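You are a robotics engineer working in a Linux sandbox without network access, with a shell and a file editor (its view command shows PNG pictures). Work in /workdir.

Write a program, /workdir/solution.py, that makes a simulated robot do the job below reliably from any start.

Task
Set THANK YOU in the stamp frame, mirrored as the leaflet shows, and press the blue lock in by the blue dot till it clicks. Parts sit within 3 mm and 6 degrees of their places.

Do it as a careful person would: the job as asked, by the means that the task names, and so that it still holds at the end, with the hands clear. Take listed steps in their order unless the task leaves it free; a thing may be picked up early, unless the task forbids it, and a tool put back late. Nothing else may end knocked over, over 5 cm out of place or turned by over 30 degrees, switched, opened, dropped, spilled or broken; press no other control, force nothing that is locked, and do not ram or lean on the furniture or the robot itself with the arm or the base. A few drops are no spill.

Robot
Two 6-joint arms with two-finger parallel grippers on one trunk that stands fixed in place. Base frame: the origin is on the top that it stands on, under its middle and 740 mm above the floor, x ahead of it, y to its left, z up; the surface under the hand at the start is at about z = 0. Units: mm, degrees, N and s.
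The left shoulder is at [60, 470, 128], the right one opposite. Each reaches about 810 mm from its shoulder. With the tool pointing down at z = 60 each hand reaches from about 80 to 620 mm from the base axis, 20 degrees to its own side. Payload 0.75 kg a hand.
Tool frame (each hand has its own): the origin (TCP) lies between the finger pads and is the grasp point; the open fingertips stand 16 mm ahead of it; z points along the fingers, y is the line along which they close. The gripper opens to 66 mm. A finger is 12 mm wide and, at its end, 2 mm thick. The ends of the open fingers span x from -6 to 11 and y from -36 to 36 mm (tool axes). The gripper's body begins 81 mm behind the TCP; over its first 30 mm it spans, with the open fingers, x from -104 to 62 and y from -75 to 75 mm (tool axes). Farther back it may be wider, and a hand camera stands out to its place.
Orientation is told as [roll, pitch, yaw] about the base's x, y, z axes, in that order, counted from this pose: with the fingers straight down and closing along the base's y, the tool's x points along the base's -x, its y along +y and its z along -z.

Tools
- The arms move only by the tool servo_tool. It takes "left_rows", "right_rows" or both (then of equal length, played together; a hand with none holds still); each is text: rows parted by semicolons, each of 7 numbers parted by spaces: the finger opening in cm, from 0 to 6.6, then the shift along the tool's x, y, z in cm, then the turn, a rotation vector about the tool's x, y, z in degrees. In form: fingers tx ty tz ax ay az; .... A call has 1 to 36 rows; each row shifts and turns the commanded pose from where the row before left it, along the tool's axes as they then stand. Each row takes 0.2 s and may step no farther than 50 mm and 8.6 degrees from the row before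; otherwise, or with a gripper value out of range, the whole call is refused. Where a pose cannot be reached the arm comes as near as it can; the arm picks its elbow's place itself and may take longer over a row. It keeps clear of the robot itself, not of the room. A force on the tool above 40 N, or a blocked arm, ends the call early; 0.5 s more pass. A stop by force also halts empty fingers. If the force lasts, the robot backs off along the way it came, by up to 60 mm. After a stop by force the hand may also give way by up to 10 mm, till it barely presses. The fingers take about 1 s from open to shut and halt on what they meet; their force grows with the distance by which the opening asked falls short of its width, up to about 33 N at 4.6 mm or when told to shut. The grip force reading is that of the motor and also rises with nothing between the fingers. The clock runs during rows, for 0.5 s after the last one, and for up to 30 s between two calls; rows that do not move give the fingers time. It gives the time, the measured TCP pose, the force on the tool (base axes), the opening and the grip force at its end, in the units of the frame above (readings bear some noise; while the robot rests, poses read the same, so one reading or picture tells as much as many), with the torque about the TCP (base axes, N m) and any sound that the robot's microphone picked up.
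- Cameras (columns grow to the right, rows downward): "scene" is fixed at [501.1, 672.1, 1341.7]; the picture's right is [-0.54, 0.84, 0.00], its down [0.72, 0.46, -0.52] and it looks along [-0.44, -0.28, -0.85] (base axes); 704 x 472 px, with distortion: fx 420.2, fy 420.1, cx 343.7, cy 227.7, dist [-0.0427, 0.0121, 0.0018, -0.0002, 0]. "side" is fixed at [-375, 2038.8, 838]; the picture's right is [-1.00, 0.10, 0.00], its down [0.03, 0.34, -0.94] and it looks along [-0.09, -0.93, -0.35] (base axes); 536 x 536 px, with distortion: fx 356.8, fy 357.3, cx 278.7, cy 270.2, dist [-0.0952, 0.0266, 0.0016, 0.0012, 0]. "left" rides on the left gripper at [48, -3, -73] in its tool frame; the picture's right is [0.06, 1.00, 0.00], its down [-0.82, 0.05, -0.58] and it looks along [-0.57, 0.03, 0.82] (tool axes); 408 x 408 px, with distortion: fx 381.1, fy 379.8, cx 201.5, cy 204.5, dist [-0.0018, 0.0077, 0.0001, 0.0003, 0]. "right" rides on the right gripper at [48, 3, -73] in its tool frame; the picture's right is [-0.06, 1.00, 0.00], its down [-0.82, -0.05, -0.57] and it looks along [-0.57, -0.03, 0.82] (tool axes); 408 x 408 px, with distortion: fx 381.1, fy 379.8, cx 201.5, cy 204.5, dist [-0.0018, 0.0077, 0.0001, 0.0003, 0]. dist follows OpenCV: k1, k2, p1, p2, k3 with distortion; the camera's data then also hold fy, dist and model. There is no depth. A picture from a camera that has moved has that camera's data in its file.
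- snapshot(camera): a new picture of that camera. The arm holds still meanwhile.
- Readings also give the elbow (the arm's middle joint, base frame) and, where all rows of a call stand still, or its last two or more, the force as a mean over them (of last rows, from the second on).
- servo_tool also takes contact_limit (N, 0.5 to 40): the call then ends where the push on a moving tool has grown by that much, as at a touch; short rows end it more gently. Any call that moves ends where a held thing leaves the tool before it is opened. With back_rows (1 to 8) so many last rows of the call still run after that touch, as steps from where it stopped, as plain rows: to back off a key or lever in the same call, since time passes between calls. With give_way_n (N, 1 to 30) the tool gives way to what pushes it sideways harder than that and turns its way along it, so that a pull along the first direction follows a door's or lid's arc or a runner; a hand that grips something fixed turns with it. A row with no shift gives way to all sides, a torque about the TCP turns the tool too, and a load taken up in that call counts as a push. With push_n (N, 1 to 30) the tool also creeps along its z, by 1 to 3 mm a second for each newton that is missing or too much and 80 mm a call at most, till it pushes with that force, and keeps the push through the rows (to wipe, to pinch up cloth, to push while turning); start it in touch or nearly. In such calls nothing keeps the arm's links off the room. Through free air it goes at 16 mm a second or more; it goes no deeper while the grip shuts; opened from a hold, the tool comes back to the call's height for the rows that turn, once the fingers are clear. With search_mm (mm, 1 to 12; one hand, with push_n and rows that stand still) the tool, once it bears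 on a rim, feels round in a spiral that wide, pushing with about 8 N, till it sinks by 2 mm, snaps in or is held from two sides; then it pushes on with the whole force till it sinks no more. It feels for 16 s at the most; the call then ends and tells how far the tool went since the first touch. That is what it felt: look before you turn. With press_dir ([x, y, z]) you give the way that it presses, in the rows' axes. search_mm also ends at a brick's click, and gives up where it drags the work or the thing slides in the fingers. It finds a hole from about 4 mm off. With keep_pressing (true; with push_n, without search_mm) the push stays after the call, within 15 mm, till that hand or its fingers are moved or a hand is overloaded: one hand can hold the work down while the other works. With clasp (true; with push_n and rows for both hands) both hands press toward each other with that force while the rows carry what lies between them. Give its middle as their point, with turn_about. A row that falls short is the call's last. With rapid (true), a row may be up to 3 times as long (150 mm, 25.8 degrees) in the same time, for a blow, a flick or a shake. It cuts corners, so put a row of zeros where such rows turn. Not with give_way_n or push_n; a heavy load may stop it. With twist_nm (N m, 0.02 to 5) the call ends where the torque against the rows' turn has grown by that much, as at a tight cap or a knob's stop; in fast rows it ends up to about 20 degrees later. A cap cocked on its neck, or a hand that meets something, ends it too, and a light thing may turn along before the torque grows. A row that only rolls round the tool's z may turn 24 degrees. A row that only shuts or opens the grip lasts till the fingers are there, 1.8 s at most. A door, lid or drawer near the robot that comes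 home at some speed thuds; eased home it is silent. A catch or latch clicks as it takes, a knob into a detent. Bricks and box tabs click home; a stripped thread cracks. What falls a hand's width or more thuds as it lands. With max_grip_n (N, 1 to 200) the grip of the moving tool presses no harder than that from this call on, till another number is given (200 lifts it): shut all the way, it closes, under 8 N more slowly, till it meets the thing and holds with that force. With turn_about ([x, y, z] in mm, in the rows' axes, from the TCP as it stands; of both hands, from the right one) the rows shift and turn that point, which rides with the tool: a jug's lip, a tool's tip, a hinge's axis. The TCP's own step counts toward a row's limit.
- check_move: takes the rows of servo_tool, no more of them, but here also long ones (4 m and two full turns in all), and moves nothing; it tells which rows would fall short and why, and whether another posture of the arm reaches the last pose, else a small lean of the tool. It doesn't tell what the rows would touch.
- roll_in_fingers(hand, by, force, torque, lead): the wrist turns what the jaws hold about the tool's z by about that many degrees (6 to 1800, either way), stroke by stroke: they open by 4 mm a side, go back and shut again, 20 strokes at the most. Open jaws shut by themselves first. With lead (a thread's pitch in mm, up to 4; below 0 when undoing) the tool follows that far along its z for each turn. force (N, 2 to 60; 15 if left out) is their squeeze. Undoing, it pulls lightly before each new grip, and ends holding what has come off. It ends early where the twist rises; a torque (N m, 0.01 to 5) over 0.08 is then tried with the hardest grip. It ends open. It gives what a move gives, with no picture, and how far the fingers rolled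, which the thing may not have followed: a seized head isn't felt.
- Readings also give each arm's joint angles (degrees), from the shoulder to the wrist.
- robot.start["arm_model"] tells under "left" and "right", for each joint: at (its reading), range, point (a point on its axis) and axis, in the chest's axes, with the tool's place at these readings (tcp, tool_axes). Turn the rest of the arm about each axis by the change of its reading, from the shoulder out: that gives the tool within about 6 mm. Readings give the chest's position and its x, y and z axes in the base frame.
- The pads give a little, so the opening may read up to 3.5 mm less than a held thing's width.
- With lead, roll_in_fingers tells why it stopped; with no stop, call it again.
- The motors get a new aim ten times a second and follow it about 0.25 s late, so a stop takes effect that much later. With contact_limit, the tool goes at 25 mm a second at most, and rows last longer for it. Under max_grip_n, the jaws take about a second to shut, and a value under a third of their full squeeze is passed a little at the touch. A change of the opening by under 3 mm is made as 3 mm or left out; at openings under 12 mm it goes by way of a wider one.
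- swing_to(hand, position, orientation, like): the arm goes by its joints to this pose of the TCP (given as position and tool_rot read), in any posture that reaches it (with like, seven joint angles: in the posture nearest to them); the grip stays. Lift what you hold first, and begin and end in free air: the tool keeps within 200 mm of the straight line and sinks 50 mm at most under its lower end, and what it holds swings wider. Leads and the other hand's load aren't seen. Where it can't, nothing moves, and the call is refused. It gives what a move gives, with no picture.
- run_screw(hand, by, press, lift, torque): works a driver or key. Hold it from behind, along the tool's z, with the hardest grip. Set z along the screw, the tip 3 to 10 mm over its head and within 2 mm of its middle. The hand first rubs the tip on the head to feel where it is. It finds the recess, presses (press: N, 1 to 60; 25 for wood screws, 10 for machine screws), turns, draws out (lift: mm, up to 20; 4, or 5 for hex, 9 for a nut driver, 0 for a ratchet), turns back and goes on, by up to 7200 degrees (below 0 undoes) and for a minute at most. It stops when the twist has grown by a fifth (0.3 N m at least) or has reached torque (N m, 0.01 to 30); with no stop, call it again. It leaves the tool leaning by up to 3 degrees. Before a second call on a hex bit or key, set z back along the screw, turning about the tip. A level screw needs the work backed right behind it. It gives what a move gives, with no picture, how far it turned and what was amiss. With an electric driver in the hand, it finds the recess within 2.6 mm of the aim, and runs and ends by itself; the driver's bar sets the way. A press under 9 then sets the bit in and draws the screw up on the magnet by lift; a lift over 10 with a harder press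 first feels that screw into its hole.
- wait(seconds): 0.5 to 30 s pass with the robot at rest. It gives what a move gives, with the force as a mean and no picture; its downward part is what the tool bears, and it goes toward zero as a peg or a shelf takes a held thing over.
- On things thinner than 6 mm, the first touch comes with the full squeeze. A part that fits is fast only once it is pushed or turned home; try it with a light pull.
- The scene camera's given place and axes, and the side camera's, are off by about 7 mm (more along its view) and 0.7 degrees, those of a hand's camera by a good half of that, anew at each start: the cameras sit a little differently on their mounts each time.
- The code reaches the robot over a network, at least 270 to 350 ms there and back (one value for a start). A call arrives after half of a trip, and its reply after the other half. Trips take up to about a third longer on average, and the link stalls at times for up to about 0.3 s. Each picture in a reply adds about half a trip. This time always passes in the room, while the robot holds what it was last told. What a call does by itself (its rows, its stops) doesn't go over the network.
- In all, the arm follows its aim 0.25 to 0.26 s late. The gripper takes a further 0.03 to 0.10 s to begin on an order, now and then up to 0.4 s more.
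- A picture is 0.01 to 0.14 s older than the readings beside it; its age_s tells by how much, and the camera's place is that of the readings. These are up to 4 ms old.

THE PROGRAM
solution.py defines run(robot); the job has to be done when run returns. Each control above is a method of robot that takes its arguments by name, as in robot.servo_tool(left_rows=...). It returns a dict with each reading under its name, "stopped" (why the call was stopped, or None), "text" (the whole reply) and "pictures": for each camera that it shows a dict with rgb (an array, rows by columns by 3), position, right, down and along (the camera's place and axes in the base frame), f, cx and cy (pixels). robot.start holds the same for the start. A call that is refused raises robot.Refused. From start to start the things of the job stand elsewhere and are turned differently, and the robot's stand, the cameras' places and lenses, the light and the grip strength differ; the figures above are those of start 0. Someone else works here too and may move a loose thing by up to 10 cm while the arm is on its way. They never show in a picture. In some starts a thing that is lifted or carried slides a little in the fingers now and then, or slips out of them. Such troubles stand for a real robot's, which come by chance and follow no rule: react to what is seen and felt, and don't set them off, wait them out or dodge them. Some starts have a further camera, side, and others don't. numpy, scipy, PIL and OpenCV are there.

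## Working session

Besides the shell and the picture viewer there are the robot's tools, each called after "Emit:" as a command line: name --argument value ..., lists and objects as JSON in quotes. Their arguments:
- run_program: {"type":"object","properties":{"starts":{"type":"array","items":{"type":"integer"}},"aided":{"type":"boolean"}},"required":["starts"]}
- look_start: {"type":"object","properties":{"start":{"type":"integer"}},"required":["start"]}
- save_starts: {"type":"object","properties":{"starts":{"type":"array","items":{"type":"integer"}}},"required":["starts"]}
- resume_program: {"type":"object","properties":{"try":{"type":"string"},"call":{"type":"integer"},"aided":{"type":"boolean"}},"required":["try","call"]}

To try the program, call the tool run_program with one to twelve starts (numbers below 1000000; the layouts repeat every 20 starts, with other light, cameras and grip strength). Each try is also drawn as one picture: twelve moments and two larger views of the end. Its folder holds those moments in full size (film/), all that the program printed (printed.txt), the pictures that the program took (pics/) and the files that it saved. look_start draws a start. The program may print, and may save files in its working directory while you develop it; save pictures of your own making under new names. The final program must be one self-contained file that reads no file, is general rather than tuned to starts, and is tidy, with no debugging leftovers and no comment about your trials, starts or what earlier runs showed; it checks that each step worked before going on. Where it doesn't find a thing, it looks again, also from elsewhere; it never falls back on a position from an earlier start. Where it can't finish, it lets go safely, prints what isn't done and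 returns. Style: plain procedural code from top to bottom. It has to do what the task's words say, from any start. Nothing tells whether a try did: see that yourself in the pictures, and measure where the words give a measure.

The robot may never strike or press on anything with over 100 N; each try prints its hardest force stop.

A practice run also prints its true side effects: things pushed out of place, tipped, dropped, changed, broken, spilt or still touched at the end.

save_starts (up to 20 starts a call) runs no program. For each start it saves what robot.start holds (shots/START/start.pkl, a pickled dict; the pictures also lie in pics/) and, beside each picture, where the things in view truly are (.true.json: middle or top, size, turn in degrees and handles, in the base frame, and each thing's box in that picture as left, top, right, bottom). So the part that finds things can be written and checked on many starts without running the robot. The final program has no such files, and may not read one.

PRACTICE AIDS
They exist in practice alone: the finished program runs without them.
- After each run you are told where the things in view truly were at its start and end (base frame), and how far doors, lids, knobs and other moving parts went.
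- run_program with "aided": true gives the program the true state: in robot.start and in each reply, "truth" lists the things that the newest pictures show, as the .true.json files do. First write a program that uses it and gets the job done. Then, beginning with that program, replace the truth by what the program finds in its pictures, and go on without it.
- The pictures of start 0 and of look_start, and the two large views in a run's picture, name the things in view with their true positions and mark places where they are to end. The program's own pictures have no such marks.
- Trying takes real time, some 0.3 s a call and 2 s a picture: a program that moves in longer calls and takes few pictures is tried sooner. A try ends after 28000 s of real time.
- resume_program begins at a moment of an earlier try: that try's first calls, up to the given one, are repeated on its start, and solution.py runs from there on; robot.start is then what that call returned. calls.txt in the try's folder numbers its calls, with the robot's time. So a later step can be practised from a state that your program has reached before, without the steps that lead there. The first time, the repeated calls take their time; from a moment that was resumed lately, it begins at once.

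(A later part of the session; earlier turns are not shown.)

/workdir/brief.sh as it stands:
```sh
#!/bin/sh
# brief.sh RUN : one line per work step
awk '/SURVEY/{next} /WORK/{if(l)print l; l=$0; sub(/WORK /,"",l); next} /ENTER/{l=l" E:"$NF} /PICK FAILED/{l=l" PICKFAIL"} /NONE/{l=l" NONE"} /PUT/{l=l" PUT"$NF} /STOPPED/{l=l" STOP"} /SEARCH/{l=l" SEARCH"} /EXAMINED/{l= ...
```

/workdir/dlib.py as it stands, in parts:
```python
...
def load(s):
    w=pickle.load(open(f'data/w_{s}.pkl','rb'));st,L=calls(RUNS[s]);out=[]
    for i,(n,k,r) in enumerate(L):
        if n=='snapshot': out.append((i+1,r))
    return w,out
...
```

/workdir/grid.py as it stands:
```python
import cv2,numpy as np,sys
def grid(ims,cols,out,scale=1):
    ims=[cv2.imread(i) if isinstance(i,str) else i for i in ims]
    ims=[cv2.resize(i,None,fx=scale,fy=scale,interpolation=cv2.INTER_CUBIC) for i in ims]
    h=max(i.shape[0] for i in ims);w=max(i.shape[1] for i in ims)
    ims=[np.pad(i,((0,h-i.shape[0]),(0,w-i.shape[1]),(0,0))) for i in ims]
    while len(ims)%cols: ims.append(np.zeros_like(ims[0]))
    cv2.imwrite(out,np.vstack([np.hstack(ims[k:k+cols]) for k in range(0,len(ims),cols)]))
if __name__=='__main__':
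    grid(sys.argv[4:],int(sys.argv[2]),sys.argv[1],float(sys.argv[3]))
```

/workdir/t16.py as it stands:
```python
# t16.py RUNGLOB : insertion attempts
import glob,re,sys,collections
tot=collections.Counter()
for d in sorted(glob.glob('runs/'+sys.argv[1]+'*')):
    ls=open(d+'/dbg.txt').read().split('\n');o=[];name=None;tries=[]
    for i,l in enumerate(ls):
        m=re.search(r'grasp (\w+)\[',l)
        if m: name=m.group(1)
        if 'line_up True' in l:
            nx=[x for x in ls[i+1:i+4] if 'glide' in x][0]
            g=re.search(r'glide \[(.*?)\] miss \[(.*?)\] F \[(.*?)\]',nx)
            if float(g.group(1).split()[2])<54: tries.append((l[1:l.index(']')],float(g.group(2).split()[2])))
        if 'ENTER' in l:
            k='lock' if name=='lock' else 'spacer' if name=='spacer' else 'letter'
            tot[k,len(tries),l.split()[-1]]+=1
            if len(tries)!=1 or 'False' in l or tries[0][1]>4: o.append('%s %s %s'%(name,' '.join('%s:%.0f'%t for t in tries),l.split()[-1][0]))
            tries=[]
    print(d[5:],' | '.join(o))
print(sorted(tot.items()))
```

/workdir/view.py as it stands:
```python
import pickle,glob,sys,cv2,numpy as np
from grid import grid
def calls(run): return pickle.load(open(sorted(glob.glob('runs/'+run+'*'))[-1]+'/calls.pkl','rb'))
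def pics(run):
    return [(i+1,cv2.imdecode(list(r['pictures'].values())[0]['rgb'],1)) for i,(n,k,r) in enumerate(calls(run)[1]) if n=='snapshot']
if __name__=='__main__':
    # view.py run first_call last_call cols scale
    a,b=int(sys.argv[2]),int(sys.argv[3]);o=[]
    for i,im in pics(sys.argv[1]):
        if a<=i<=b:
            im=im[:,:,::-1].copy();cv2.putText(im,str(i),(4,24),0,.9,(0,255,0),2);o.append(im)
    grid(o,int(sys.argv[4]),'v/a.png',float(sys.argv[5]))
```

Emit:
run_program --starts '[74,78,75,77,83,68,71,72,64,66,67,70]' --aided true

```text
start 74: the program ran to its end; ended at 930 s after 430 calls; force stops 0; side effects: none; picture: runs/018_start74/film.png
truly, at the start (base frame, mm): letter u block middle [446.0, 173.0, 29.0], turned 3.0 degrees; letter o block middle [443.0, 20.0, 29.0], turned 169.0 degrees; letter y block middle [351.0, -22.0, 29.0], turned 3.0 degrees; spacer block middle [451.0, -26.0, 26.0], turned -60.0 degrees; letter k block middle [184.0, -144.0, 10.0], turned -179.0 degrees; letter n block middle [331.0, 230.0, 29.0], turned -12.0 degrees; letter a block middle [367.0, -165.0, 29.0], turned -113.0 degrees; letter h block middle [470.0, -162.0, 29.0], turned 2.0 degrees; letter t block middle [405.0, 98.0, 29.0], turned -31.0 degrees; type lock middle [482.0, 121.0, 20.0], turned -26.0 degrees; letter e block middle [360.0, 180.0, 29.0], turned -82.0 degrees; stamp frame middle [280.0, 30.0, 25.0], turned -90.0 degrees; type board middle [355.0, 30.0, 10.0], turned -90.0 degrees; letter l block middle [360.0, -120.0, 29.0], turned -82.0 degrees; letter w block middle [435.0, -85.0, 29.0], turned -86.0 degrees; leaflet middle [624.0, -9.0, 133.0], turned -88.0 degrees
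truly, at the end (base frame, mm): letter u block middle [283.0, 99.0, 41.0], turned -91.0 degrees; letter o block middle [283.0, 76.0, 41.0], turned 89.0 degrees; letter y block middle [283.0, 52.0, 41.0], turned -91.0 degrees; letter k block middle [282.0, 19.0, 41.0], turned -91.0 degrees; letter n block middle [282.0, -2.0, 41.0], turned -91.0 degrees; letter a block middle [282.0, -25.0, 41.0], turned -91.0 degrees; letter h block middle [281.0, -47.0, 41.0], turned 89.0 degrees; letter t block middle [281.0, -66.0, 41.0], turned -91.0 degrees; type lock middle [283.0, 119.0, 39.0], turned 89.0 degrees; yellow tea towel middle [363.0, -392.0, 8.0], its own corners [[211.0, -347.0, 1.0], [213.0, -478.0, 1.0], [258.0, -437.0, 6.0], [424.0, -284.0, 1.0]], 35% lying open; letter e block middle [361.0, 178.0, 29.0], turned -82.0 degrees; orange t-shirt middle [131.0, 728.0, 32.0], its own corners (two of the hem, then the upper outer ends) [[135.0, 649.0, 1.0], [127.0, 721.0, 1.0], [229.0, 777.0, 1.0], [54.0, 673.0, 1.0]], the middle of its top edge [153.0, 812.0, 5.0], 20% lying open; letter l block middle [361.0, -122.0, 29.0], turned -82.0 degrees; letter w block middle [436.0, -87.0, 29.0], turned -86.0 degrees
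THANK YOU is set and the lock has clicked.
calls 430 pics 145 cpu 141

start 78: the program ran to its end; ended at 742 s after 348 calls; force stops 0; side effects: none; picture: runs/018_start78/film.png
truly, at the start (base frame, mm): letter u block middle [415.0, 10.0, 29.0], turned 2.0 degrees; letter o block middle [437.0, -156.0, 29.0], turned 78.0 degrees; letter y block middle [436.0, 70.0, 29.0], turned -101.0 degrees; spacer block middle [455.0, 124.0, 26.0], turned -15.0 degrees; letter k block middle [247.0, -130.0, 29.0], turned -145.0 degrees; letter n block middle [178.0, 59.0, 11.0], turned -176.0 degrees; letter a block middle [401.0, 120.0, 29.0], turned 119.0 degrees; letter h block middle [470.0, 196.0, 29.0], turned -129.0 degrees; letter t block middle [366.0, 298.0, 29.0], turned 126.0 degrees; type lock middle [466.0, 10.0, 20.0], turned -91.0 degrees; letter e block middle [360.0, 180.0, 29.0], turned -82.0 degrees; letter l block middle [360.0, -120.0, 29.0], turned -82.0 degrees; stamp frame middle [280.0, 30.0, 25.0], turned -90.0 degrees; type board middle [355.0, 30.0, 10.0], turned -90.0 degrees; letter w block middle [435.0, -85.0, 29.0], turned -86.0 degrees; leaflet middle [623.0, 25.0, 133.0], turned -86.0 degrees
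truly, at the end (base frame, mm): letter u block middle [282.0, 100.0, 41.0], turned -89.0 degrees; letter o block middle [282.0, 77.0, 41.0], turned -89.0 degrees; letter y block middle [282.0, 53.0, 41.0], turned -89.0 degrees; letter k block middle [282.0, 20.0, 41.0], turned -90.0 degrees; letter n block middle [282.0, -1.0, 41.0], turned -90.0 degrees; letter a block middle [282.0, -24.0, 41.0], turned -90.0 degrees; letter h block middle [283.0, -46.0, 41.0], turned 90.0 degrees; letter t block middle [283.0, -65.0, 41.0], turned -90.0 degrees; type lock middle [282.0, 120.0, 39.0], turned 91.0 degrees; yellow tea towel middle [363.0, -392.0, 8.0], its own corners [[211.0, -347.0, 1.0], [213.0, -478.0, 1.0], [258.0, -437.0, 6.0], [424.0, -284.0, 1.0]], 35% lying open; letter e block middle [361.0, 179.0, 29.0], turned -82.0 degrees; orange t-shirt middle [131.0, 728.0, 32.0], its own corners (two of the hem, then the upper outer ends) [[136.0, 649.0, 1.0], [127.0, 721.0, 1.0], [229.0, 777.0, 1.0], [54.0, 673.0, 1.0]], the middle of its top edge [153.0, 812.0, 5.0], 20% lying open; letter l block middle [361.0, -121.0, 29.0], turned -82.0 degrees; letter w block middle [436.0, -86.0, 29.0], turned -86.0 degrees
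THANK YOU is set and the lock has clicked.
calls 348 pics 119 cpu 111

start 75: the program ran to its end; ended at 886 s after 421 calls; force stops 0; side effects: none; picture: runs/018_start75/film.png
truly, at the start (base frame, mm): letter u block middle [472.0, 74.0, 29.0], turned 53.0 degrees; letter o block middle [512.0, -87.0, 17.0], turned 180.0 degrees; letter y block middle [370.0, -226.0, 29.0], turned 12.0 degrees; spacer block middle [513.0, -9.0, 19.0], turned 96.0 degrees; letter k block middle [218.0, -99.0, 29.0], turned 0.0 degrees; letter n block middle [299.0, 257.0, 29.0], turned -171.0 degrees; letter a block middle [465.0, 165.0, 29.0], turned -80.0 degrees; letter h block middle [430.0, 114.0, 29.0], turned 92.0 degrees; letter t block middle [385.0, 241.0, 29.0], turned -36.0 degrees; type lock middle [452.0, -21.0, 20.0], turned 168.0 degrees; letter e block middle [360.0, 180.0, 29.0], turned -82.0 degrees; letter l block middle [360.0, -120.0, 29.0], turned -82.0 degrees; letter w block middle [435.0, -85.0, 29.0], turned -86.0 degrees; stamp frame middle [280.0, 30.0, 25.0], turned -90.0 degrees; type board middle [355.0, 30.0, 10.0], turned -90.0 degrees; leaflet middle [625.0, 30.0, 133.0], turned -90.0 degrees
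truly, at the end (base frame, mm): letter u block middle [282.0, 101.0, 41.0], turned -91.0 degrees; letter o block middle [281.0, 78.0, 41.0], turned -91.0 degrees; letter y block middle [281.0, 54.0, 41.0], turned -91.0 degrees; letter k block middle [280.0, 21.0, 41.0], turned -91.0 degrees; letter n block middle [280.0, 0.0, 41.0], turned 89.0 degrees; letter a block middle [280.0, -23.0, 41.0], turned -91.0 degrees; letter h block middle [280.0, -45.0, 41.0], turned -91.0 degrees; letter t block middle [279.0, -64.0, 41.0], turned -91.0 degrees; type lock middle [282.0, 121.0, 39.0], turned 89.0 degrees; yellow tea towel middle [363.0, -392.0, 8.0], its own corners [[211.0, -347.0, 1.0], [213.0, -478.0, 1.0], [258.0, -437.0, 6.0], [424.0, -284.0, 1.0]], 35% lying open; letter e block middle [360.0, 180.0, 29.0], turned -82.0 degrees; orange t-shirt middle [131.0, 728.0, 32.0], its own corners (two of the hem, then the upper outer ends) [[136.0, 649.0, 1.0], [127.0, 721.0, 1.0], [229.0, 777.0, 1.0], [54.0, 673.0, 1.0]], the middle of its top edge [153.0, 812.0, 5.0], 20% lying open; letter l block middle [360.0, -120.0, 29.0], turned -82.0 degrees; letter w block middle [435.0, -85.0, 29.0], turned -86.0 degrees
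THANK YOU is set and the lock has clicked.
calls 421 pics 141 cpu 137

start 77: the program ran to its end; ended at 837 s after 395 calls; force stops 0; side effects: none; picture: runs/018_start77/film.png
truly, at the start (base frame, mm): letter u block middle [474.0, 182.0, 29.0], turned 78.0 degrees; letter o block middle [383.0, -194.0, 29.0], turned -147.0 degrees; letter y block middle [517.0, 67.0, 12.0], turned 73.0 degrees; spacer block middle [426.0, 62.0, 26.0], turned -111.0 degrees; letter k block middle [273.0, -270.0, 10.0], turned -138.0 degrees; letter n block middle [290.0, 210.0, 29.0], turned -86.0 degrees; letter a block middle [481.0, -118.0, 29.0], turned -79.0 degrees; letter h block middle [452.0, -24.0, 29.0], turned 136.0 degrees; letter t block middle [455.0, 120.0, 29.0], turned -169.0 degrees; type lock middle [391.0, -4.0, 20.0], turned 174.0 degrees; letter l block middle [360.0, -120.0, 29.0], turned -82.0 degrees; letter e block middle [360.0, 180.0, 29.0], turned -82.0 degrees; letter w block middle [435.0, -85.0, 29.0], turned -86.0 degrees; stamp frame middle [280.0, 30.0, 25.0], turned -90.0 degrees; type board middle [355.0, 30.0, 10.0], turned -90.0 degrees; leaflet middle [632.0, 40.0, 133.0], turned -90.0 degrees
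truly, at the end (base frame, mm): letter u block middle [282.0, 101.0, 41.0], turned -90.0 degrees; letter o block middle [282.0, 78.0, 41.0], turned -90.0 degrees; letter y block middle [282.0, 54.0, 41.0], turned -90.0 degrees; spacer block middle [282.0, 36.0, 38.0], turned 90.0 degrees; letter k block middle [282.0, 21.0, 41.0], turned -90.0 degrees; letter n block middle [282.0, 0.0, 41.0], turned 90.0 degrees; letter a block middle [282.0, -23.0, 41.0], turned -90.0 degrees; letter h block middle [281.0, -45.0, 41.0], turned 90.0 degrees; letter t block middle [281.0, -64.0, 41.0], turned -90.0 degrees; type lock middle [282.0, 121.0, 39.0], turned 90.0 degrees; yellow tea towel middle [363.0, -392.0, 8.0], its own corners [[211.0, -347.0, 1.0], [213.0, -478.0, 1.0], [258.0, -437.0, 6.0], [424.0, -284.0, 1.0]], 35% lying open; letter e block middle [360.0, 180.0, 29.0], turned -82.0 degrees; orange t-shirt middle [131.0, 728.0, 32.0], its own corners (two of the hem, then the upper outer ends) [[136.0, 649.0, 1.0], [127.0, 721.0, 1.0], [229.0, 777.0, 1.0], [54.0, 673.0, 1.0]], the middle of its top edge [153.0, 812.0, 5.0], 20% lying open; letter l block middle [360.0, -120.0, 29.0], turned -82.0 degrees; letter w block middle [435.0, -85.0, 29.0], turned -86.0 degrees
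THANK YOU is set and the lock has clicked.
calls 395 pics 134 cpu 129

start 83: the program ran to its end; ended at 1060 s after 505 calls; force stops 0; side effects: none; picture: runs/018_start83/film.png
truly, at the start (base frame, mm): letter u block middle [355.0, 245.0, 29.0], turned -86.0 degrees; letter o block middle [367.0, 33.0, 29.0], turned 158.0 degrees; letter y block middle [407.0, -187.0, 29.0], turned -137.0 degrees; spacer block middle [397.0, -72.0, 26.0], turned 16.0 degrees; letter k block middle [342.0, -36.0, 29.0], turned 42.0 degrees; letter n block middle [230.0, 8.0, 29.0], turned 178.0 degrees; letter a block middle [361.0, 333.0, 12.0], turned 38.0 degrees; letter h block middle [428.0, -23.0, 29.0], turned -120.0 degrees; letter t block middle [472.0, 85.0, 29.0], turned -80.0 degrees; type lock middle [386.0, 83.0, 20.0], turned 145.0 degrees; letter l block middle [360.0, -120.0, 29.0], turned -82.0 degrees; letter w block middle [435.0, -85.0, 29.0], turned -86.0 degrees; letter e block middle [360.0, 180.0, 29.0], turned -82.0 degrees; stamp frame middle [280.0, 30.0, 25.0], turned -90.0 degrees; type board middle [355.0, 30.0, 10.0], turned -90.0 degrees; leaflet middle [622.0, -49.0, 133.0], turned -90.0 degrees
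truly, at the end (base frame, mm): letter u block middle [283.0, 102.0, 41.0], turned -91.0 degrees; letter o block middle [282.0, 79.0, 41.0], turned -91.0 degrees; letter y block middle [282.0, 55.0, 41.0], turned -91.0 degrees; spacer block middle [281.0, 37.0, 38.0], turned -91.0 degrees; letter k block middle [281.0, 21.0, 41.0], turned -91.0 degrees; letter n block middle [281.0, 1.0, 41.0], turned 89.0 degrees; letter a block middle [280.0, -22.0, 41.0], turned -91.0 degrees; letter h block middle [280.0, -44.0, 41.0], turned -91.0 degrees; letter t block middle [280.0, -63.0, 41.0], turned -91.0 degrees; type lock middle [283.0, 121.0, 39.0], turned 89.0 degrees; yellow tea towel middle [363.0, -392.0, 8.0], its own corners [[211.0, -347.0, 1.0], [213.0, -478.0, 1.0], [258.0, -437.0, 6.0], [424.0, -284.0, 1.0]], 35% lying open; letter e block middle [360.0, 180.0, 29.0], turned -82.0 degrees; orange t-shirt middle [131.0, 728.0, 32.0], its own corners (two of the hem, then the upper outer ends) [[136.0, 649.0, 1.0], [127.0, 721.0, 1.0], [229.0, 777.0, 1.0], [54.0, 673.0, 1.0]], the middle of its top edge [153.0, 812.0, 5.0], 20% lying open; letter l block middle [360.0, -120.0, 29.0], turned -82.0 degrees; letter w block middle [435.0, -85.0, 29.0], turned -86.0 degrees
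THANK YOU is set and the lock has clicked.
calls 505 pics 173 cpu 174

start 68: the program ran to its end; ended at 950 s after 449 calls; force stops 0; side effects: none; picture: runs/018_start68/film.png
truly, at the start (base frame, mm): letter u block middle [355.0, 245.0, 29.0], turned -86.0 degrees; letter o block middle [467.0, 57.0, 29.0], turned 98.0 degrees; letter y block middle [385.0, -211.0, 29.0], turned -52.0 degrees; spacer block middle [425.0, 140.0, 26.0], turned 97.0 degrees; letter k block middle [196.0, -103.0, 17.0], turned 37.0 degrees; letter n block middle [296.0, 290.0, 29.0], turned -28.0 degrees; letter a block middle [471.0, 11.0, 29.0], turned -30.0 degrees; letter h block middle [420.0, -135.0, 29.0], turned -146.0 degrees; letter t block middle [406.0, 95.0, 29.0], turned 70.0 degrees; type lock middle [404.0, -1.0, 20.0], turned 78.0 degrees; letter e block middle [360.0, 180.0, 29.0], turned -82.0 degrees; stamp frame middle [280.0, 30.0, 25.0], turned -90.0 degrees; letter l block middle [360.0, -120.0, 29.0], turned -82.0 degrees; type board middle [355.0, 30.0, 10.0], turned -90.0 degrees; letter w block middle [435.0, -85.0, 29.0], turned -86.0 degrees; leaflet middle [629.0, 59.0, 133.0], turned -88.0 degrees
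truly, at the end (base frame, mm): letter u block middle [284.0, 101.0, 41.0], turned -92.0 degrees; letter o block middle [283.0, 78.0, 41.0], turned -92.0 degrees; letter y block middle [282.0, 54.0, 41.0], turned -92.0 degrees; letter k block middle [281.0, 21.0, 41.0], turned -92.0 degrees; letter a block middle [279.0, -23.0, 41.0], turned -92.0 degrees; letter h block middle [278.0, -45.0, 41.0], turned -92.0 degrees; letter t block middle [277.0, -63.0, 41.0], turned -92.0 degrees; type lock middle [285.0, 121.0, 39.0], turned 88.0 degrees; yellow tea towel middle [363.0, -392.0, 8.0], its own corners [[211.0, -347.0, 1.0], [213.0, -478.0, 1.0], [258.0, -437.0, 6.0], [424.0, -284.0, 1.0]], 35% lying open; letter e block middle [360.0, 179.0, 29.0], turned -82.0 degrees; orange t-shirt middle [131.0, 728.0, 32.0], its own corners (two of the hem, then the upper outer ends) [[136.0, 649.0, 1.0], [127.0, 721.0, 1.0], [229.0, 777.0, 1.0], [54.0, 673.0, 1.0]], the middle of its top edge [153.0, 812.0, 5.0], 20% lying open; letter l block middle [360.0, -121.0, 29.0], turned -82.0 degrees; letter w block middle [435.0, -86.0, 29.0], turned -86.0 degrees
THANK YOU is set and the lock has clicked.
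calls 449 pics 144 cpu 150

start 71: the program ran to its end; ended at 987 s after 451 calls; force stops 0; side effects: none; picture: runs/018_start71/film.png
truly, at the start (base frame, mm): letter u block middle [468.0, 195.0, 29.0], turned 65.0 degrees; letter o block middle [484.0, 9.0, 29.0], turned 109.0 degrees; letter y block middle [360.0, -170.0, 29.0], turned -78.0 degrees; spacer block middle [361.0, -215.0, 26.0], turned 141.0 degrees; letter k block middle [166.0, -68.0, 10.0], turned -122.0 degrees; letter n block middle [305.0, 210.0, 29.0], turned -52.0 degrees; letter a block middle [428.0, -155.0, 29.0], turned -29.0 degrees; letter h block middle [516.0, 120.0, 14.0], turned 88.0 degrees; letter t block middle [376.0, 259.0, 29.0], turned -170.0 degrees; type lock middle [419.0, 75.0, 20.0], turned 77.0 degrees; letter l block middle [360.0, -120.0, 29.0], turned -82.0 degrees; letter w block middle [435.0, -85.0, 29.0], turned -86.0 degrees; letter e block middle [360.0, 180.0, 29.0], turned -82.0 degrees; stamp frame middle [280.0, 30.0, 25.0], turned -90.0 degrees; type board middle [355.0, 30.0, 10.0], turned -90.0 degrees; leaflet middle [637.0, 39.0, 133.0], turned -90.0 degrees
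truly, at the end (base frame, mm): letter u block middle [283.0, 101.0, 41.0], turned -92.0 degrees; letter o block middle [283.0, 78.0, 41.0], turned 88.0 degrees; letter y block middle [282.0, 54.0, 41.0], turned -92.0 degrees; spacer block middle [281.0, 36.0, 38.0], turned 88.0 degrees; letter k block middle [281.0, 21.0, 41.0], turned -92.0 degrees; letter n block middle [280.0, 0.0, 41.0], turned -92.0 degrees; letter a block middle [280.0, -23.0, 41.0], turned -92.0 degrees; letter h block middle [279.0, -45.0, 41.0], turned 88.0 degrees; letter t block middle [278.0, -64.0, 41.0], turned -92.0 degrees; type lock middle [284.0, 121.0, 39.0], turned -92.0 degrees; yellow tea towel middle [363.0, -392.0, 8.0], its own corners [[211.0, -347.0, 1.0], [213.0, -478.0, 1.0], [258.0, -437.0, 6.0], [424.0, -284.0, 1.0]], 35% lying open; letter e block middle [360.0, 179.0, 29.0], turned -82.0 degrees; orange t-shirt middle [131.0, 728.0, 32.0], its own corners (two of the hem, then the upper outer ends) [[136.0, 649.0, 1.0], [127.0, 721.0, 1.0], [229.0, 777.0, 1.0], [54.0, 673.0, 1.0]], the middle of its top edge [153.0, 812.0, 5.0], 20% lying open; letter l block middle [360.0, -121.0, 29.0], turned -82.0 degrees; letter w block middle [435.0, -86.0, 29.0], turned -86.0 degrees
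THANK YOU is set and the lock has clicked.
calls 451 pics 149 cpu 150

start 72: the program ran to its end; ended at 816 s after 393 calls; force stops 0; side effects: none; picture: runs/018_start72/film.png
truly, at the start (base frame, mm): letter u block middle [374.0, 319.0, 17.0], turned 29.0 degrees; letter o block middle [436.0, -150.0, 29.0], turned -150.0 degrees; letter y block middle [366.0, -278.0, 12.0], turned -25.0 degrees; spacer block middle [422.0, 68.0, 26.0], turned 86.0 degrees; letter k block middle [219.0, -59.0, 29.0], turned 98.0 degrees; letter n block middle [285.0, 245.0, 29.0], turned -95.0 degrees; letter a block middle [369.0, -60.0, 29.0], turned -20.0 degrees; letter h block middle [485.0, 119.0, 29.0], turned 123.0 degrees; letter t block middle [371.0, 116.0, 29.0], turned 11.0 degrees; type lock middle [425.0, -42.0, 20.0], turned 170.0 degrees; letter l block middle [360.0, -120.0, 29.0], turned -82.0 degrees; letter e block middle [360.0, 180.0, 29.0], turned -82.0 degrees; letter w block middle [435.0, -85.0, 29.0], turned -86.0 degrees; stamp frame middle [280.0, 30.0, 25.0], turned -90.0 degrees; type board middle [355.0, 30.0, 10.0], turned -90.0 degrees; yellow tea towel middle [363.0, -392.0, 8.0], its own corners [[211.0, -347.0, 1.0], [213.0, -478.0, 1.0], [258.0, -437.0, 6.0], [424.0, -284.0, 1.0]], 35% lying open
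truly, at the end (base frame, mm): letter u block middle [282.0, 101.0, 41.0], turned -91.0 degrees; letter o block middle [282.0, 78.0, 41.0], turned -91.0 degrees; letter y block middle [281.0, 54.0, 41.0], turned -91.0 degrees; spacer block middle [281.0, 37.0, 38.0], turned 89.0 degrees; letter k block middle [281.0, 21.0, 41.0], turned -91.0 degrees; letter a block middle [280.0, -22.0, 41.0], turned -91.0 degrees; letter t block middle [280.0, -63.0, 41.0], turned -91.0 degrees; type lock middle [282.0, 121.0, 39.0], turned -92.0 degrees; yellow tea towel middle [363.0, -392.0, 8.0], its own corners [[211.0, -347.0, 1.0], [213.0, -478.0, 1.0], [258.0, -437.0, 6.0], [424.0, -284.0, 1.0]], 35% lying open; letter e block middle [360.0, 180.0, 29.0], turned -82.0 degrees; orange t-shirt middle [131.0, 728.0, 32.0], its own corners (two of the hem, then the upper outer ends) [[136.0, 649.0, 1.0], [127.0, 721.0, 1.0], [229.0, 777.0, 1.0], [54.0, 673.0, 1.0]], the middle of its top edge [153.0, 812.0, 5.0], 20% lying open; letter l block middle [360.0, -120.0, 29.0], turned -82.0 degrees; letter w block middle [437.0, -87.0, 29.0], turned -86.0 degrees
THANK YOU is set and the lock has clicked.
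calls 393 pics 128 cpu 119

start 64: the program ran to its end; ended at 879 s after 383 calls; force stops 0; side effects: none; picture: runs/018_start64/film.png
truly, at the start (base frame, mm): letter u block middle [419.0, -14.0, 29.0], turned -40.0 degrees; letter o block middle [429.0, -293.0, 16.0], turned 16.0 degrees; letter y block middle [461.0, -136.0, 29.0], turned 118.0 degrees; spacer block middle [374.0, -237.0, 26.0], turned -87.0 degrees; letter k block middle [195.0, -142.0, 17.0], turned 15.0 degrees; letter n block middle [169.0, 36.0, 14.0], turned -131.0 degrees; letter a block middle [406.0, 148.0, 29.0], turned 140.0 degrees; letter h block middle [482.0, 6.0, 29.0], turned -39.0 degrees; letter t block middle [351.0, -27.0, 29.0], turned 28.0 degrees; type lock middle [414.0, 49.0, 20.0], turned -96.0 degrees; letter l block middle [360.0, -120.0, 29.0], turned -82.0 degrees; letter e block middle [360.0, 180.0, 29.0], turned -82.0 degrees; stamp frame middle [280.0, 30.0, 25.0], turned -90.0 degrees; type board middle [355.0, 30.0, 10.0], turned -90.0 degrees; letter w block middle [435.0, -85.0, 29.0], turned -86.0 degrees; leaflet middle [621.0, 47.0, 133.0], turned -91.0 degrees
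truly, at the end (base frame, mm): letter u block middle [280.0, 101.0, 41.0], turned -90.0 degrees; letter o block middle [280.0, 78.0, 41.0], turned 90.0 degrees; letter y block middle [280.0, 54.0, 41.0], turned -90.0 degrees; spacer block middle [280.0, 36.0, 38.0], turned 90.0 degrees; letter k block middle [280.0, 21.0, 41.0], turned -90.0 degrees; letter n block middle [280.0, 0.0, 41.0], turned -90.0 degrees; letter a block middle [280.0, -23.0, 41.0], turned -90.0 degrees; letter h block middle [280.0, -45.0, 41.0], turned -90.0 degrees; letter t block middle [280.0, -64.0, 41.0], turned -90.0 degrees; type lock middle [280.0, 121.0, 39.0], turned 90.0 degrees; yellow tea towel middle [363.0, -392.0, 8.0], its own corners [[211.0, -347.0, 1.0], [213.0, -478.0, 1.0], [258.0, -437.0, 6.0], [424.0, -284.0, 1.0]], 35% lying open; letter e block middle [360.0, 179.0, 29.0], turned -82.0 degrees; orange t-shirt middle [131.0, 728.0, 32.0], its own corners (two of the hem, then the upper outer ends) [[136.0, 649.0, 1.0], [127.0, 721.0, 1.0], [229.0, 777.0, 1.0], [54.0, 673.0, 1.0]], the middle of its top edge [153.0, 812.0, 5.0], 20% lying open; letter l block middle [360.0, -121.0, 29.0], turned -82.0 degrees; letter w block middle [435.0, -89.0, 29.0], turned -87.0 degrees
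THANK YOU is set and the lock has clicked.
calls 383 pics 130 cpu 152

start 66: the program ran to its end; ended at 1260 s after 535 calls; force stops 0; side effects: none; picture: runs/018_start66/film.png
truly, at the start (base frame, mm): letter u block middle [352.0, -81.0, 29.0], turned -74.0 degrees; letter o block middle [518.0, -42.0, 14.0], turned -100.0 degrees; letter y block middle [433.0, -12.0, 29.0], turned -100.0 degrees; spacer block middle [401.0, -87.0, 26.0], turned 178.0 degrees; letter k block middle [197.0, -231.0, 17.0], turned 103.0 degrees; letter n block middle [307.0, 196.0, 29.0], turned 30.0 degrees; letter a block middle [432.0, 186.0, 29.0], turned 78.0 degrees; letter h block middle [462.0, 107.0, 29.0], turned -46.0 degrees; letter t block middle [419.0, -178.0, 29.0], turned 122.0 degrees; type lock middle [477.0, 153.0, 20.0], turned 1.0 degrees; stamp frame middle [280.0, 30.0, 25.0], turned -90.0 degrees; type board middle [355.0, 30.0, 10.0], turned -90.0 degrees; letter e block middle [360.0, 180.0, 29.0], turned -82.0 degrees; letter w block middle [435.0, -85.0, 29.0], turned -86.0 degrees; letter l block middle [360.0, -120.0, 29.0], turned -82.0 degrees; leaflet middle [635.0, 30.0, 133.0], turned -91.0 degrees
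truly, at the end (base frame, mm): letter u block middle [284.0, 101.0, 41.0], turned -92.0 degrees; letter o block middle [283.0, 78.0, 41.0], turned 88.0 degrees; letter y block middle [282.0, 54.0, 41.0], turned -92.0 degrees; spacer block middle [281.0, 37.0, 38.0], turned 88.0 degrees; letter k block middle [281.0, 21.0, 41.0], turned -92.0 degrees; letter n block middle [280.0, 1.0, 41.0], turned 88.0 degrees; letter a block middle [280.0, -22.0, 41.0], turned -92.0 degrees; letter h block middle [278.0, -44.0, 41.0], turned 88.0 degrees; letter t block middle [278.0, -63.0, 41.0], turned -92.0 degrees; type lock middle [284.0, 121.0, 39.0], turned 88.0 degrees; yellow tea towel middle [363.0, -392.0, 8.0], its own corners [[211.0, -347.0, 1.0], [213.0, -478.0, 1.0], [258.0, -437.0, 6.0], [424.0, -284.0, 1.0]], 35% lying open; letter e block middle [360.0, 179.0, 29.0], turned -82.0 degrees; orange t-shirt middle [131.0, 728.0, 32.0], its own corners (two of the hem, then the upper outer ends) [[136.0, 649.0, 1.0], [127.0, 721.0, 1.0], [229.0, 777.0, 1.0], [54.0, 673.0, 1.0]], the middle of its top edge [153.0, 812.0, 5.0], 20% lying open; letter l block middle [360.0, -121.0, 29.0], turned -82.0 degrees; letter w block middle [435.0, -86.0, 29.0], turned -86.0 degrees
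THANK YOU is set and the lock has clicked.
calls 535 pics 182 cpu 241

start 67: the program ran to its end; ended at 804 s after 376 calls; force stops 0; side effects: none; picture: runs/018_start67/film.png
truly, at the start (base frame, mm): letter u block middle [379.0, 328.0, 11.0], turned 55.0 degrees; letter o block middle [386.0, -216.0, 29.0], turned 45.0 degrees; letter y block middle [424.0, 197.0, 29.0], turned 108.0 degrees; spacer block middle [442.0, -45.0, 26.0], turned -102.0 degrees; letter k block middle [222.0, -194.0, 29.0], turned 19.0 degrees; letter n block middle [301.0, 342.0, 11.0], turned 14.0 degrees; letter a block middle [490.0, 137.0, 29.0], turned -144.0 degrees; letter h block middle [473.0, 184.0, 29.0], turned 167.0 degrees; letter t block middle [391.0, 122.0, 29.0], turned 36.0 degrees; type lock middle [508.0, -57.0, 14.0], turned 0.0 degrees; letter l block middle [360.0, -120.0, 29.0], turned -82.0 degrees; letter w block middle [435.0, -85.0, 29.0], turned -86.0 degrees; stamp frame middle [280.0, 30.0, 25.0], turned -90.0 degrees; type board middle [355.0, 30.0, 10.0], turned -90.0 degrees; letter e block middle [360.0, 180.0, 29.0], turned -82.0 degrees; leaflet middle [632.0, -23.0, 133.0], turned -91.0 degrees
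truly, at the end (base frame, mm): letter u block middle [281.0, 101.0, 41.0], turned -90.0 degrees; letter o block middle [281.0, 78.0, 41.0], turned 90.0 degrees; letter y block middle [281.0, 54.0, 41.0], turned -90.0 degrees; spacer block middle [281.0, 36.0, 38.0], turned 90.0 degrees; letter k block middle [281.0, 21.0, 41.0], turned -90.0 degrees; letter n block middle [281.0, 0.0, 41.0], turned 90.0 degrees; letter a block middle [281.0, -23.0, 41.0], turned -90.0 degrees; letter h block middle [281.0, -45.0, 41.0], turned -90.0 degrees; letter t block middle [281.0, -64.0, 41.0], turned -90.0 degrees; type lock middle [281.0, 121.0, 39.0], turned 90.0 degrees; yellow tea towel middle [363.0, -392.0, 8.0], its own corners [[211.0, -347.0, 1.0], [213.0, -478.0, 1.0], [258.0, -437.0, 6.0], [424.0, -284.0, 1.0]], 35% lying open; letter e block middle [360.0, 180.0, 29.0], turned -82.0 degrees; orange t-shirt middle [131.0, 728.0, 32.0], its own corners (two of the hem, then the upper outer ends) [[135.0, 649.0, 1.0], [127.0, 721.0, 1.0], [229.0, 777.0, 1.0], [54.0, 673.0, 1.0]], the middle of its top edge [153.0, 812.0, 5.0], 20% lying open; letter l block middle [360.0, -120.0, 29.0], turned -82.0 degrees; letter w block middle [435.0, -85.0, 29.0], turned -86.0 degrees
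THANK YOU is set and the lock has clicked.
calls 376 pics 128 cpu 117

start 70: the program ran to its end; ended at 930 s after 417 calls; force stops 0; side effects: none; picture: runs/018_start70/film.png
truly, at the start (base frame, mm): letter u block middle [355.0, 245.0, 29.0], turned -86.0 degrees; letter o block middle [404.0, -255.0, 17.0], turned 85.0 degrees; letter y block middle [402.0, -130.0, 29.0], turned -173.0 degrees; spacer block middle [386.0, -75.0, 26.0], turned -32.0 degrees; letter k block middle [328.0, -276.0, 10.0], turned -179.0 degrees; letter n block middle [297.0, 290.0, 29.0], turned -74.0 degrees; letter a block middle [487.0, -55.0, 29.0], turned 94.0 degrees; letter h block middle [423.0, 37.0, 29.0], turned -164.0 degrees; letter t block middle [421.0, -41.0, 29.0], turned -180.0 degrees; type lock middle [481.0, 113.0, 20.0], turned -24.0 degrees; letter e block middle [360.0, 180.0, 29.0], turned -82.0 degrees; letter l block middle [360.0, -120.0, 29.0], turned -82.0 degrees; stamp frame middle [280.0, 30.0, 25.0], turned -90.0 degrees; type board middle [355.0, 30.0, 10.0], turned -90.0 degrees; letter w block middle [435.0, -85.0, 29.0], turned -86.0 degrees; yellow tea towel middle [363.0, -392.0, 8.0], its own corners [[211.0, -347.0, 1.0], [213.0, -478.0, 1.0], [258.0, -437.0, 6.0], [424.0, -284.0, 1.0]], 35% lying open
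truly, at the end (base frame, mm): letter u block middle [282.0, 101.0, 41.0], turned -90.0 degrees; letter o block middle [282.0, 78.0, 41.0], turned 90.0 degrees; letter y block middle [282.0, 54.0, 41.0], turned -90.0 degrees; spacer block middle [282.0, 36.0, 38.0], turned -90.0 degrees; letter k block middle [281.0, 21.0, 41.0], turned -90.0 degrees; letter n block middle [281.0, 0.0, 41.0], turned 90.0 degrees; letter a block middle [281.0, -23.0, 41.0], turned -90.0 degrees; letter h block middle [281.0, -45.0, 41.0], turned 90.0 degrees; letter t block middle [281.0, -64.0, 41.0], turned -90.0 degrees; type lock middle [282.0, 121.0, 39.0], turned -91.0 degrees; yellow tea towel middle [363.0, -392.0, 8.0], its own corners [[211.0, -347.0, 1.0], [213.0, -478.0, 1.0], [258.0, -437.0, 6.0], [424.0, -284.0, 1.0]], 35% lying open; letter e block middle [360.0, 179.0, 29.0], turned -82.0 degrees; orange t-shirt middle [131.0, 728.0, 32.0], its own corners (two of the hem, then the upper outer ends) [[136.0, 649.0, 1.0], [127.0, 721.0, 1.0], [229.0, 777.0, 1.0], [54.0, 673.0, 1.0]], the middle of its top edge [153.0, 812.0, 5.0], 20% lying open; letter l block middle [360.0, -121.0, 29.0], turned -82.0 degrees; letter w block middle [435.0, -86.0, 29.0], turned -86.0 degrees
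THANK YOU is set and the lock has clicked.
calls 417 pics 136 cpu 140
```

```bash
cd /workdir
for s in 74 78 75 77 83 68 71 72 64 66 67 70; do echo "== $s"; ./brief.sh 018_start$s | sed 's/^\[\([0-9]*\)\] \([a-zA-Z]*\) \([0-9]*\) .*t=[0-9]*/\1:\2/' | grep -v "E:True c[0-9]*$" | tr '\n' '|'; echo; done; cat tr.py; ls runs/018_start74
```

```text
== 74
148:K EXAM|152:K EXAM|156:K PUT0.0 c4|194:spacer PICKFAIL|197:spacer SEARCH|304:lock PUT1.0 c9|320:lock PUT0.0 c9|359:lock PRESS|369:lock PUT1.0 c9|385:lock PUT0.0 c9|420:lock PRESS snap']|
== 78
123:N EXAM PUT1.0 c3|151:N EXAM|158:N PUT0.0 c3|175:N EXAM|237:spacer|239:spacer|303:lock PUT0.0 c9|336:lock|339:lock PRESS snap']|
== 75
201:O EXAM PUT1.0 c7|229:O EXAM|235:O PUT0.0 c7|272:U PICKFAIL|299:lock PUT1.0 c9|316:lock PUT0.0 c9|350:lock PRESS|359:lock PUT1.0 c9|375:lock SEARCH|377:lock PUT0.0 c9|411:lock PRESS snap']|
== 77
124:H|166:K EXAM|174:K PUT0.0 c4|226:spacer|229:Y EXAM PUT1.0 c6|255:Y EXAM|260:Y PUT0.0 c6|332:lock SEARCH|335:lock PUT1.0 c9|351:lock PUT0.0 c9|385:lock PRESS snap']|
== 83
138:A EXAM|144:A PICKFAIL|146:A EXAM|150:A PICKFAIL|152:A SEARCH|213:A EXAM|218:A PICKFAIL|220:A EXAM|226:A PUT0.0 c2|332:spacer|391:lock PUT0.0 c9|429:lock PRESS|439:lock PUT1.0 c9|458:lock PUT0.0 c9|494:lock PRESS snap']|
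== 68
181:spacer|243:lock PUT0.0 c9|279:lock PRESS|288:lock PUT1.0 c9|304:lock PUT0.0 c9|321:lock PUT1.0 c9|339:lock PUT0.0 c9|378:lock PRESS|389:lock PUT1.0 c9|404:lock PUT0.0 c9|440:lock PRESS snap']|
== 71
86:H EXAM PUT1.0 c1|113:H EXAM|117:H PUT0.0 c1|195:K EXAM PUT1.0 c4|223:K EXAM|227:K PUT0.0 c4|283:spacer|342:lock PUT0.0 c9|375:lock PRESS|385:lock PUT1.0 c9|403:lock SEARCH|405:lock PUT0.0 c9|441:lock PRESS snap']|
== 72
179:Y EXAM|187:Y PUT1.0 c6|202:Y PUT0.0 c6|277:lock PUT0.0 c9|320:lock PRESS|329:lock PUT1.0 c9|345:lock SEARCH|347:lock PUT0.0 c9|383:lock PRESS snap']|
== 64
85:H PICKFAIL|90:H EXAM|128:N EXAM|136:N PUT0.0 c3|209:spacer|212:spacer|234:O EXAM PUT1.0 c7|262:O EXAM|264:O EXAM|266:O PUT1.0 c7|284:O PUT0.0 c7|338:lock PUT0.0 c9|373:lock PRESS snap']|
== 66
188:spacer|210:O EXAM PUT1.0 c7|240:O EXAM PUT1.0 c7|265:O EXAM PUT1.0 c7|291:O SEARCH|361:O PUT0.0 c7|412:lock PUT1.0 c9|428:lock PUT0.0 c9|466:lock|468:lock PRESS|477:lock PUT1.0 c9|493:lock PUT0.0 c9|526:lock PRESS snap']|
== 67
120:N EXAM|126:N EXAM|130:N PUT0.0 c3|203:spacer|205:spacer|207:spacer|250:U PUT0.0 c8|285:lock PUT1.0 c9|303:lock PUT0.0 c9|319:lock PUT1.0 c9|332:lock PUT0.0 c9|366:lock PRESS snap']|
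== 70
129:N PICKFAIL|132:N EXAM|140:N SEARCH|161:K PUT1.0 c4|179:K PUT0.0 c4|235:spacer|296:lock PUT1.0 c9|312:lock PUT0.0 c9|346:lock PRESS|355:lock PUT1.0 c9|373:lock SEARCH|375:lock PUT0.0 c9|408:lock PRESS snap']|
# tr.py RUN T,H,spacer,lock,frame,board call... : truth at calls
import sys
from view import calls
L=calls(sys.argv[1])[1]
ids=[]
for a in sys.argv[3:]:
    if '-' in a: lo,hi=map(int,a.split('-'));ids+=[i+1 for i,l in enumerate(L) if l[0]=='snapshot' and lo<=i+1<=hi]
    else: ids.append(int(a))
def short(n):
    w=n.split()
    return w[1].upper() if w[0]=='letter' else w[0] if w[0]=='spacer' else w[-1]
want=sys.argv[2].split(',')
for i in ids:
    t=L[i-1][2].get('truth');t=t['things'] if isinstance(t,dict) else t
    s='; '.join(('%s %s y%s t%s'%(short(x['name']),x['centre'],x.get('yaw'),x.get('tilt'))).replace('.0','').replace(', ',' ') for x in sorted(t or [],key=lambda x:x['name']) if short(x['name']) in want or want==['all'])
    if s: print(i,s)
calls.pkl
calls.txt
dbg.txt
film
film.png
pics
printed.txt
solution.py
states.pkl
```

```bash
cd /workdir && python t16.py 018 2>&1 | tail -15; grep -h "heard" runs/018_*/dbg.txt | sed 's/^\[[0-9]*\] //' | sort | uniq -c | sort -rn | head -20
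```

```text
018_start64 lock  T
018_start66 lock  T | lock  T
018_start67 lock  T
018_start68 lock  T | lock  T | lock  T
018_start70 lock  T | lock  T
018_start71 lock  T | lock  T
018_start72 lock  T | lock  T
018_start74 lock  T | lock  T
018_start75 lock  T | lock  T
018_start77 lock  T
018_start78 lock  T
018_start83 spacer 323:11 327:1 T | lock  T | lock  T
[(('letter', 1, 'True'), 99), (('lock', 0, 'True'), 21), (('spacer', 1, 'True'), 11), (('spacer', 2, 'True'), 1)]
     12 servo_tool   ['heard: snap']
```

```bash
cd /workdir && cat > fin.py <<'E'
# fin.py GLOB : last true tilt / place in the frame's axes of each part, and the spacer's first tilt
import sys,glob,numpy as np
from view import calls
def short(n):
    w=n.split()
    return w[1].upper() if w[0]=='letter' else w[0] if w[0]=='spacer' else w[-1]
for d in sorted(glob.glob('runs/'+sys.argv[1]+'*')):
    L=calls(d[5:])[1];last={};first={}
    for l in L:
        t=l[2].get('truth') if isinstance(l[2],dict) else None
        t=t['things'] if isinstance(t,dict) else t
        for x in t or []: last[short(x['name'])]=x;first.setdefault(short(x['name']),x)
    if not last: continue
    print(d[9:],'spacer t0=%s'%first.get('spacer',{}).get('tilt'),'lock t0=%s'%first.get('lock',{}).get('tilt'),' '.join('%s:%s/%d'%(n[0],last[n].get('tilt'),last[n]['centre'][1]) for n in ['T','H','A','N','K','spacer','Y','O','U','lock'] if n in last).replace('.0',''))
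E
python fin.py 018; python fin.py 017; python - <<'E'
import json,glob
for s in range(20):
    T={}
    for f in glob.glob(f'/workdir/shots/{s}/**/*.true.json',recursive=True):
        t=json.load(open(f));t=t['things'] if isinstance(t,dict) else t
        for x in t: T[x['name']]=x
    print(s,[(k.split()[0][:2] if 'spacer' in k else 'lock',T[k].get('tilt')) for k in T if 'spacer' in k or 'lock' in k],end='; ')
E
```

```text
start64 spacer t0=0 lock t0=90 T:0/-64 H:0/-45 A:0/-23 N:0/0 K:0/21 s:0/36 Y:0/54 O:0/78 U:0/101 l:0/121
start66 spacer t0=0 lock t0=90 T:0/-63 H:0/-44 A:0/-22 N:0/1 K:0/21 s:0/37 Y:0/54 O:0/78 U:0/101 l:0/121
start67 spacer t0=0 lock t0=119 T:0/-64 H:0/-45 A:0/-23 N:0/0 K:0/21 s:0/36 Y:0/54 O:0/78 U:0/101 l:0/121
start68 spacer t0=0 lock t0=90 T:0/-63 H:0/-45 A:0/-23 N:0/0 K:0/21 s:0/36 Y:0/54 O:0/78 U:0/101 l:0/121
start70 spacer t0=0 lock t0=90 T:0/-64 H:0/-45 A:0/-23 N:0/0 K:0/21 s:0/36 Y:0/54 O:0/78 U:0/101 l:0/121
start71 spacer t0=0 lock t0=90 T:0/-64 H:0/-45 A:0/-23 N:0/0 K:0/21 s:0/36 Y:0/54 O:0/78 U:0/101 l:0/121
start72 spacer t0=0 lock t0=90 T:0/-63 H:0/-44 A:0/-22 N:0/1 K:0/21 s:0/37 Y:0/54 O:0/78 U:0/101 l:0/121
start74 spacer t0=0 lock t0=90 T:0/-66 H:0/-47 A:0/-25 N:0/-2 K:0/19 s:0/34 Y:0/52 O:0/76 U:0/99 l:0/119
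start75 spacer t0=67 lock t0=90 T:0/-64 H:0/-45 A:0/-23 N:0/0 K:0/21 s:90/36 Y:0/54 O:0/78 U:0/101 l:0/121
start77 spacer t0=0 lock t0=90 T:0/-64 H:0/-45 A:0/-23 N:0/0 K:0/21 s:0/36 Y:0/54 O:0/78 U:0/101 l:0/121
start78 spacer t0=0 lock t0=90 T:0/-65 H:0/-46 A:0/-24 N:0/-1 K:0/20 s:0/35 Y:0/53 O:0/77 U:0/100 l:0/120
start83 spacer t0=0 lock t0=90 T:0/-63 H:0/-44 A:0/-22 N:0/1 K:0/21 s:0/37 Y:0/55 O:0/79 U:0/102 l:0/121
start47 spacer t0=0 lock t0=119 T:0/-64 H:0/-45 A:0/-23 N:0/0 K:0/21 s:0/36 Y:0/54 O:0/78 U:0/101 l:0/121
start50 spacer t0=0 lock t0=90 T:0/-63 H:0/-44 A:0/-22 N:0/1 K:0/21 s:0/37 Y:0/54 O:0/78 U:0/101 l:0/121
start51 spacer t0=0 lock t0=90 T:0/-65 H:0/-46 A:0/-24 N:0/-1 K:0/20 s:0/35 Y:0/53 O:0/77 U:0/100 l:0/120
start52 spacer t0=0 lock t0=90 T:0/-64 H:0/-45 A:0/-23 N:0/0 K:0/21 s:0/36 Y:0/54 O:0/78 U:0/101 l:0/121
start54 spacer t0=0 lock t0=90 T:0/-64 H:0/-44 A:0/-22 N:0/1 K:0/265 s:0/-26 Y:0/-22 O:0/20 U:0/173 l:90/121
start55 spacer t0=67 lock t0=90 T:0/-64 H:0/-45 A:0/-23 N:0/0 K:0/20 s:90/36 Y:0/53 O:0/77 U:0/100 l:0/120
start56 spacer t0=0 lock t0=90 T:0/-64 H:0/-45 A:0/-23 N:0/0 K:0/21 s:0/36 Y:0/54 O:0/78 U:0/101 l:0/121
start57 spacer t0=0 lock t0=90 T:0/-64 H:0/-45 A:0/-23 N:0/0 K:0/21 s:0/37 Y:0/54 O:0/78 U:0/101 l:0/121
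start58 spacer t0=0 lock t0=90 T:0/-63 H:0/-44 A:0/-22 N:0/1 K:0/21 s:0/37 Y:0/54 O:0/78 U:36/101 l:0/121
start59 spacer t0=0 lock t0=90 T:0/-64 H:0/-45 A:0/-23 N:0/0 K:0/21 s:0/36 Y:0/54 O:0/78 U:0/101 l:0/121
start61 spacer t0=0 lock t0=90 T:0/-64 H:0/-45 A:0/-23 N:0/0 K:0/21 s:0/37 Y:0/54 O:0/78 U:0/101 l:0/121
start63 spacer t0=0 lock t0=90 T:0/-85 H:0/-66 A:0/-44 N:0/-21 K:0/0 s:0/15 Y:0/33 O:0/57 U:0/80 l:0/100
0 [('lock', 0), ('lock', 0), ('lock', 0), ('sp', 0), ('lock', 0), ('lock', 0), ('lock', 0), ('lock', 0), ('lock', 0), ('lock', 90), ('lock', 0), ('lock', 0), ('lock', 0)]; 1 [('lock', 0), ('lock', 0), ('lock', 0), ('sp', 0), ('lock', 58), ('lock', 0), ('lock', 0), ('lock', 0), ('lock', 0), ('lock', 90), ('lock', 0), ('lock', 0), ('lock', 0)]; 2 [('lock', 0), ('lock', 0), ('lock', 0), ('sp', 0), ('lock', 90), ('lock', 0), ('lock', 0), ('lock', 0), ('lock', 0), ('lock', 90), ('lock', 0), ('lock', 0), ('lock', 0)]; 3 [('lock', 0), ('lock', 0), ('lock', 0), ('sp', 0), ('lock', 0), ('lock', 0), ('lock', 90), ('lock', 0), ('lock', 0), ('lock', 90), ('lock', 0), ('lock', 0), ('lock', 0)]; 4 [('lock', 0), ('lock', 89), ('lock', 0), ('sp', 0), ('lock', 0), ('lock', 90), ('lock', 0), ('lock', 0), ('lock', 0), ('lock', 90), ('lock', 0), ('lock', 0), ('lock', 0)]; 5 [('lock', 0), ('lock', 0), ('lock', 0), ('sp', 0), ('lock', 0), ('lock', 0), ('lock', 0), ('lock', 0), ('lock', 0), ('lock', 90), ('lock', 0), ('lock', 0), ('lock', 0)]; 6 [('lock', 0), ('lock', 90), ('lock', 0), ('sp', 0), ('lock', 0), ('lock', 0), ('lock', 0), ('lock', 0), ('lock', 0), ('lock', 90), ('lock', 0), ('lock', 0), ('lock', 0)]; 7 [('lock', 90), ('lock', 0), ('lock', 0), ('sp', 0), ('lock', 0), ('lock', 90), ('lock', 0), ('lock', 0), ('lock', 0), ('lock', 119), ('lock', 0), ('lock', 0), ('lock',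 0)]; 8 [('lock', 0), ('lock', 0), ('lock', 0), ('sp', 0), ('lock', 0), ('lock', 0), ('lock', 0), ('lock', 0), ('lock', 0), ('lock', 90), ('lock', 0), ('lock', 0), ('lock', 0)]; 9 [('lock', 0), ('lock', 0), ('lock', 0), ('sp', 0), ('lock', 0), ('lock', 0), ('lock', 0), ('lock', 0), ('lock', 0), ('lock', 90), ('lock', 0), ('lock', 0), ('lock', 0)]; 10 [('lock', 0), ('lock', 0), ('lock', 0), ('sp', 0), ('lock', 90), ('lock', 0), ('lock', 0), ('lock', 0), ('lock', 0), ('lock', 90), ('lock', 0), ('lock', 0), ('lock', 0)]; 11 [('lock', 0), ('lock', 0), ('lock', 0), ('sp', 0), ('lock', 90), ('lock', 0), ('lock', 0), ('lock', 90), ('lock', 0), ('lock', 90), ('lock', 0), ('lock', 0), ('lock', 0)]; 12 [('lock', 0), ('lock', 0), ('lock', 90), ('sp', 0), ('lock', 0), ('lock', 0), ('lock', 0), ('lock', 0), ('lock', 0), ('lock', 90), ('lock', 0), ('lock', 0), ('lock', 0)]; 13 [('lock', 0), ('lock', 0), ('lock', 0), ('sp', 0), ('lock', 0), ('lock', 0), ('lock', 0), ('lock', 0), ('lock', 0), ('lock', 90), ('lock', 0), ('lock', 0), ('lock', 0)]; 14 [('lock', 0), ('lock', 0), ('lock', 0), ('lock', 90), ('lock', 0), ('lock', 0), ('lock', 0), ('lock', 0), ('lock', 90), ('lock', 0), ('lock', 0), ('lock', 0)]; 15 [('lock', 0), ('lock', 74), ('lock', 0), ('sp', 67), ('lock', 0), ('lock', 0), ('lock', 0), ('lock', 0), ('lock', 0), ('lock', 90), ('lock', 0), ('lock', 0), ('lock', 0)]; 16 [('lock', 0), ('lock', 0), ('lock', 73), ('sp', 0), ('lock', 0), ('lock', 0), ('lock', 0), ('lock', 0), ('lock', 0), ('lock', 90), ('lock', 0), ('lock', 0), ('lock', 0)]; 17 [('lock', 0), ('lock', 0), ('lock', 90), ('sp', 0), ('lock', 90), ('lock', 0), ('lock', 0), ('lock', 0), ('lock', 0), ('lock', 90), ('lock', 0), ('lock', 0), ('lock', 0)]; 18 [('lock', 0), ('lock', 0), ('lock', 0), ('sp', 0), ('lock', 0), ('lock',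 90), ('lock', 0), ('lock', 0), ('lock', 0), ('lock', 90), ('lock', 0), ('lock', 0), ('lock', 0)]; 19 [('lock', 0), ('lock', 0), ('lock', 0), ('sp', 0), ('lock', 0), ('lock', 0), ('lock', 0), ('lock', 58), ('lock', 73), ('lock', 90), ('lock', 0), ('lock', 0), ('lock', 0)]; 
```

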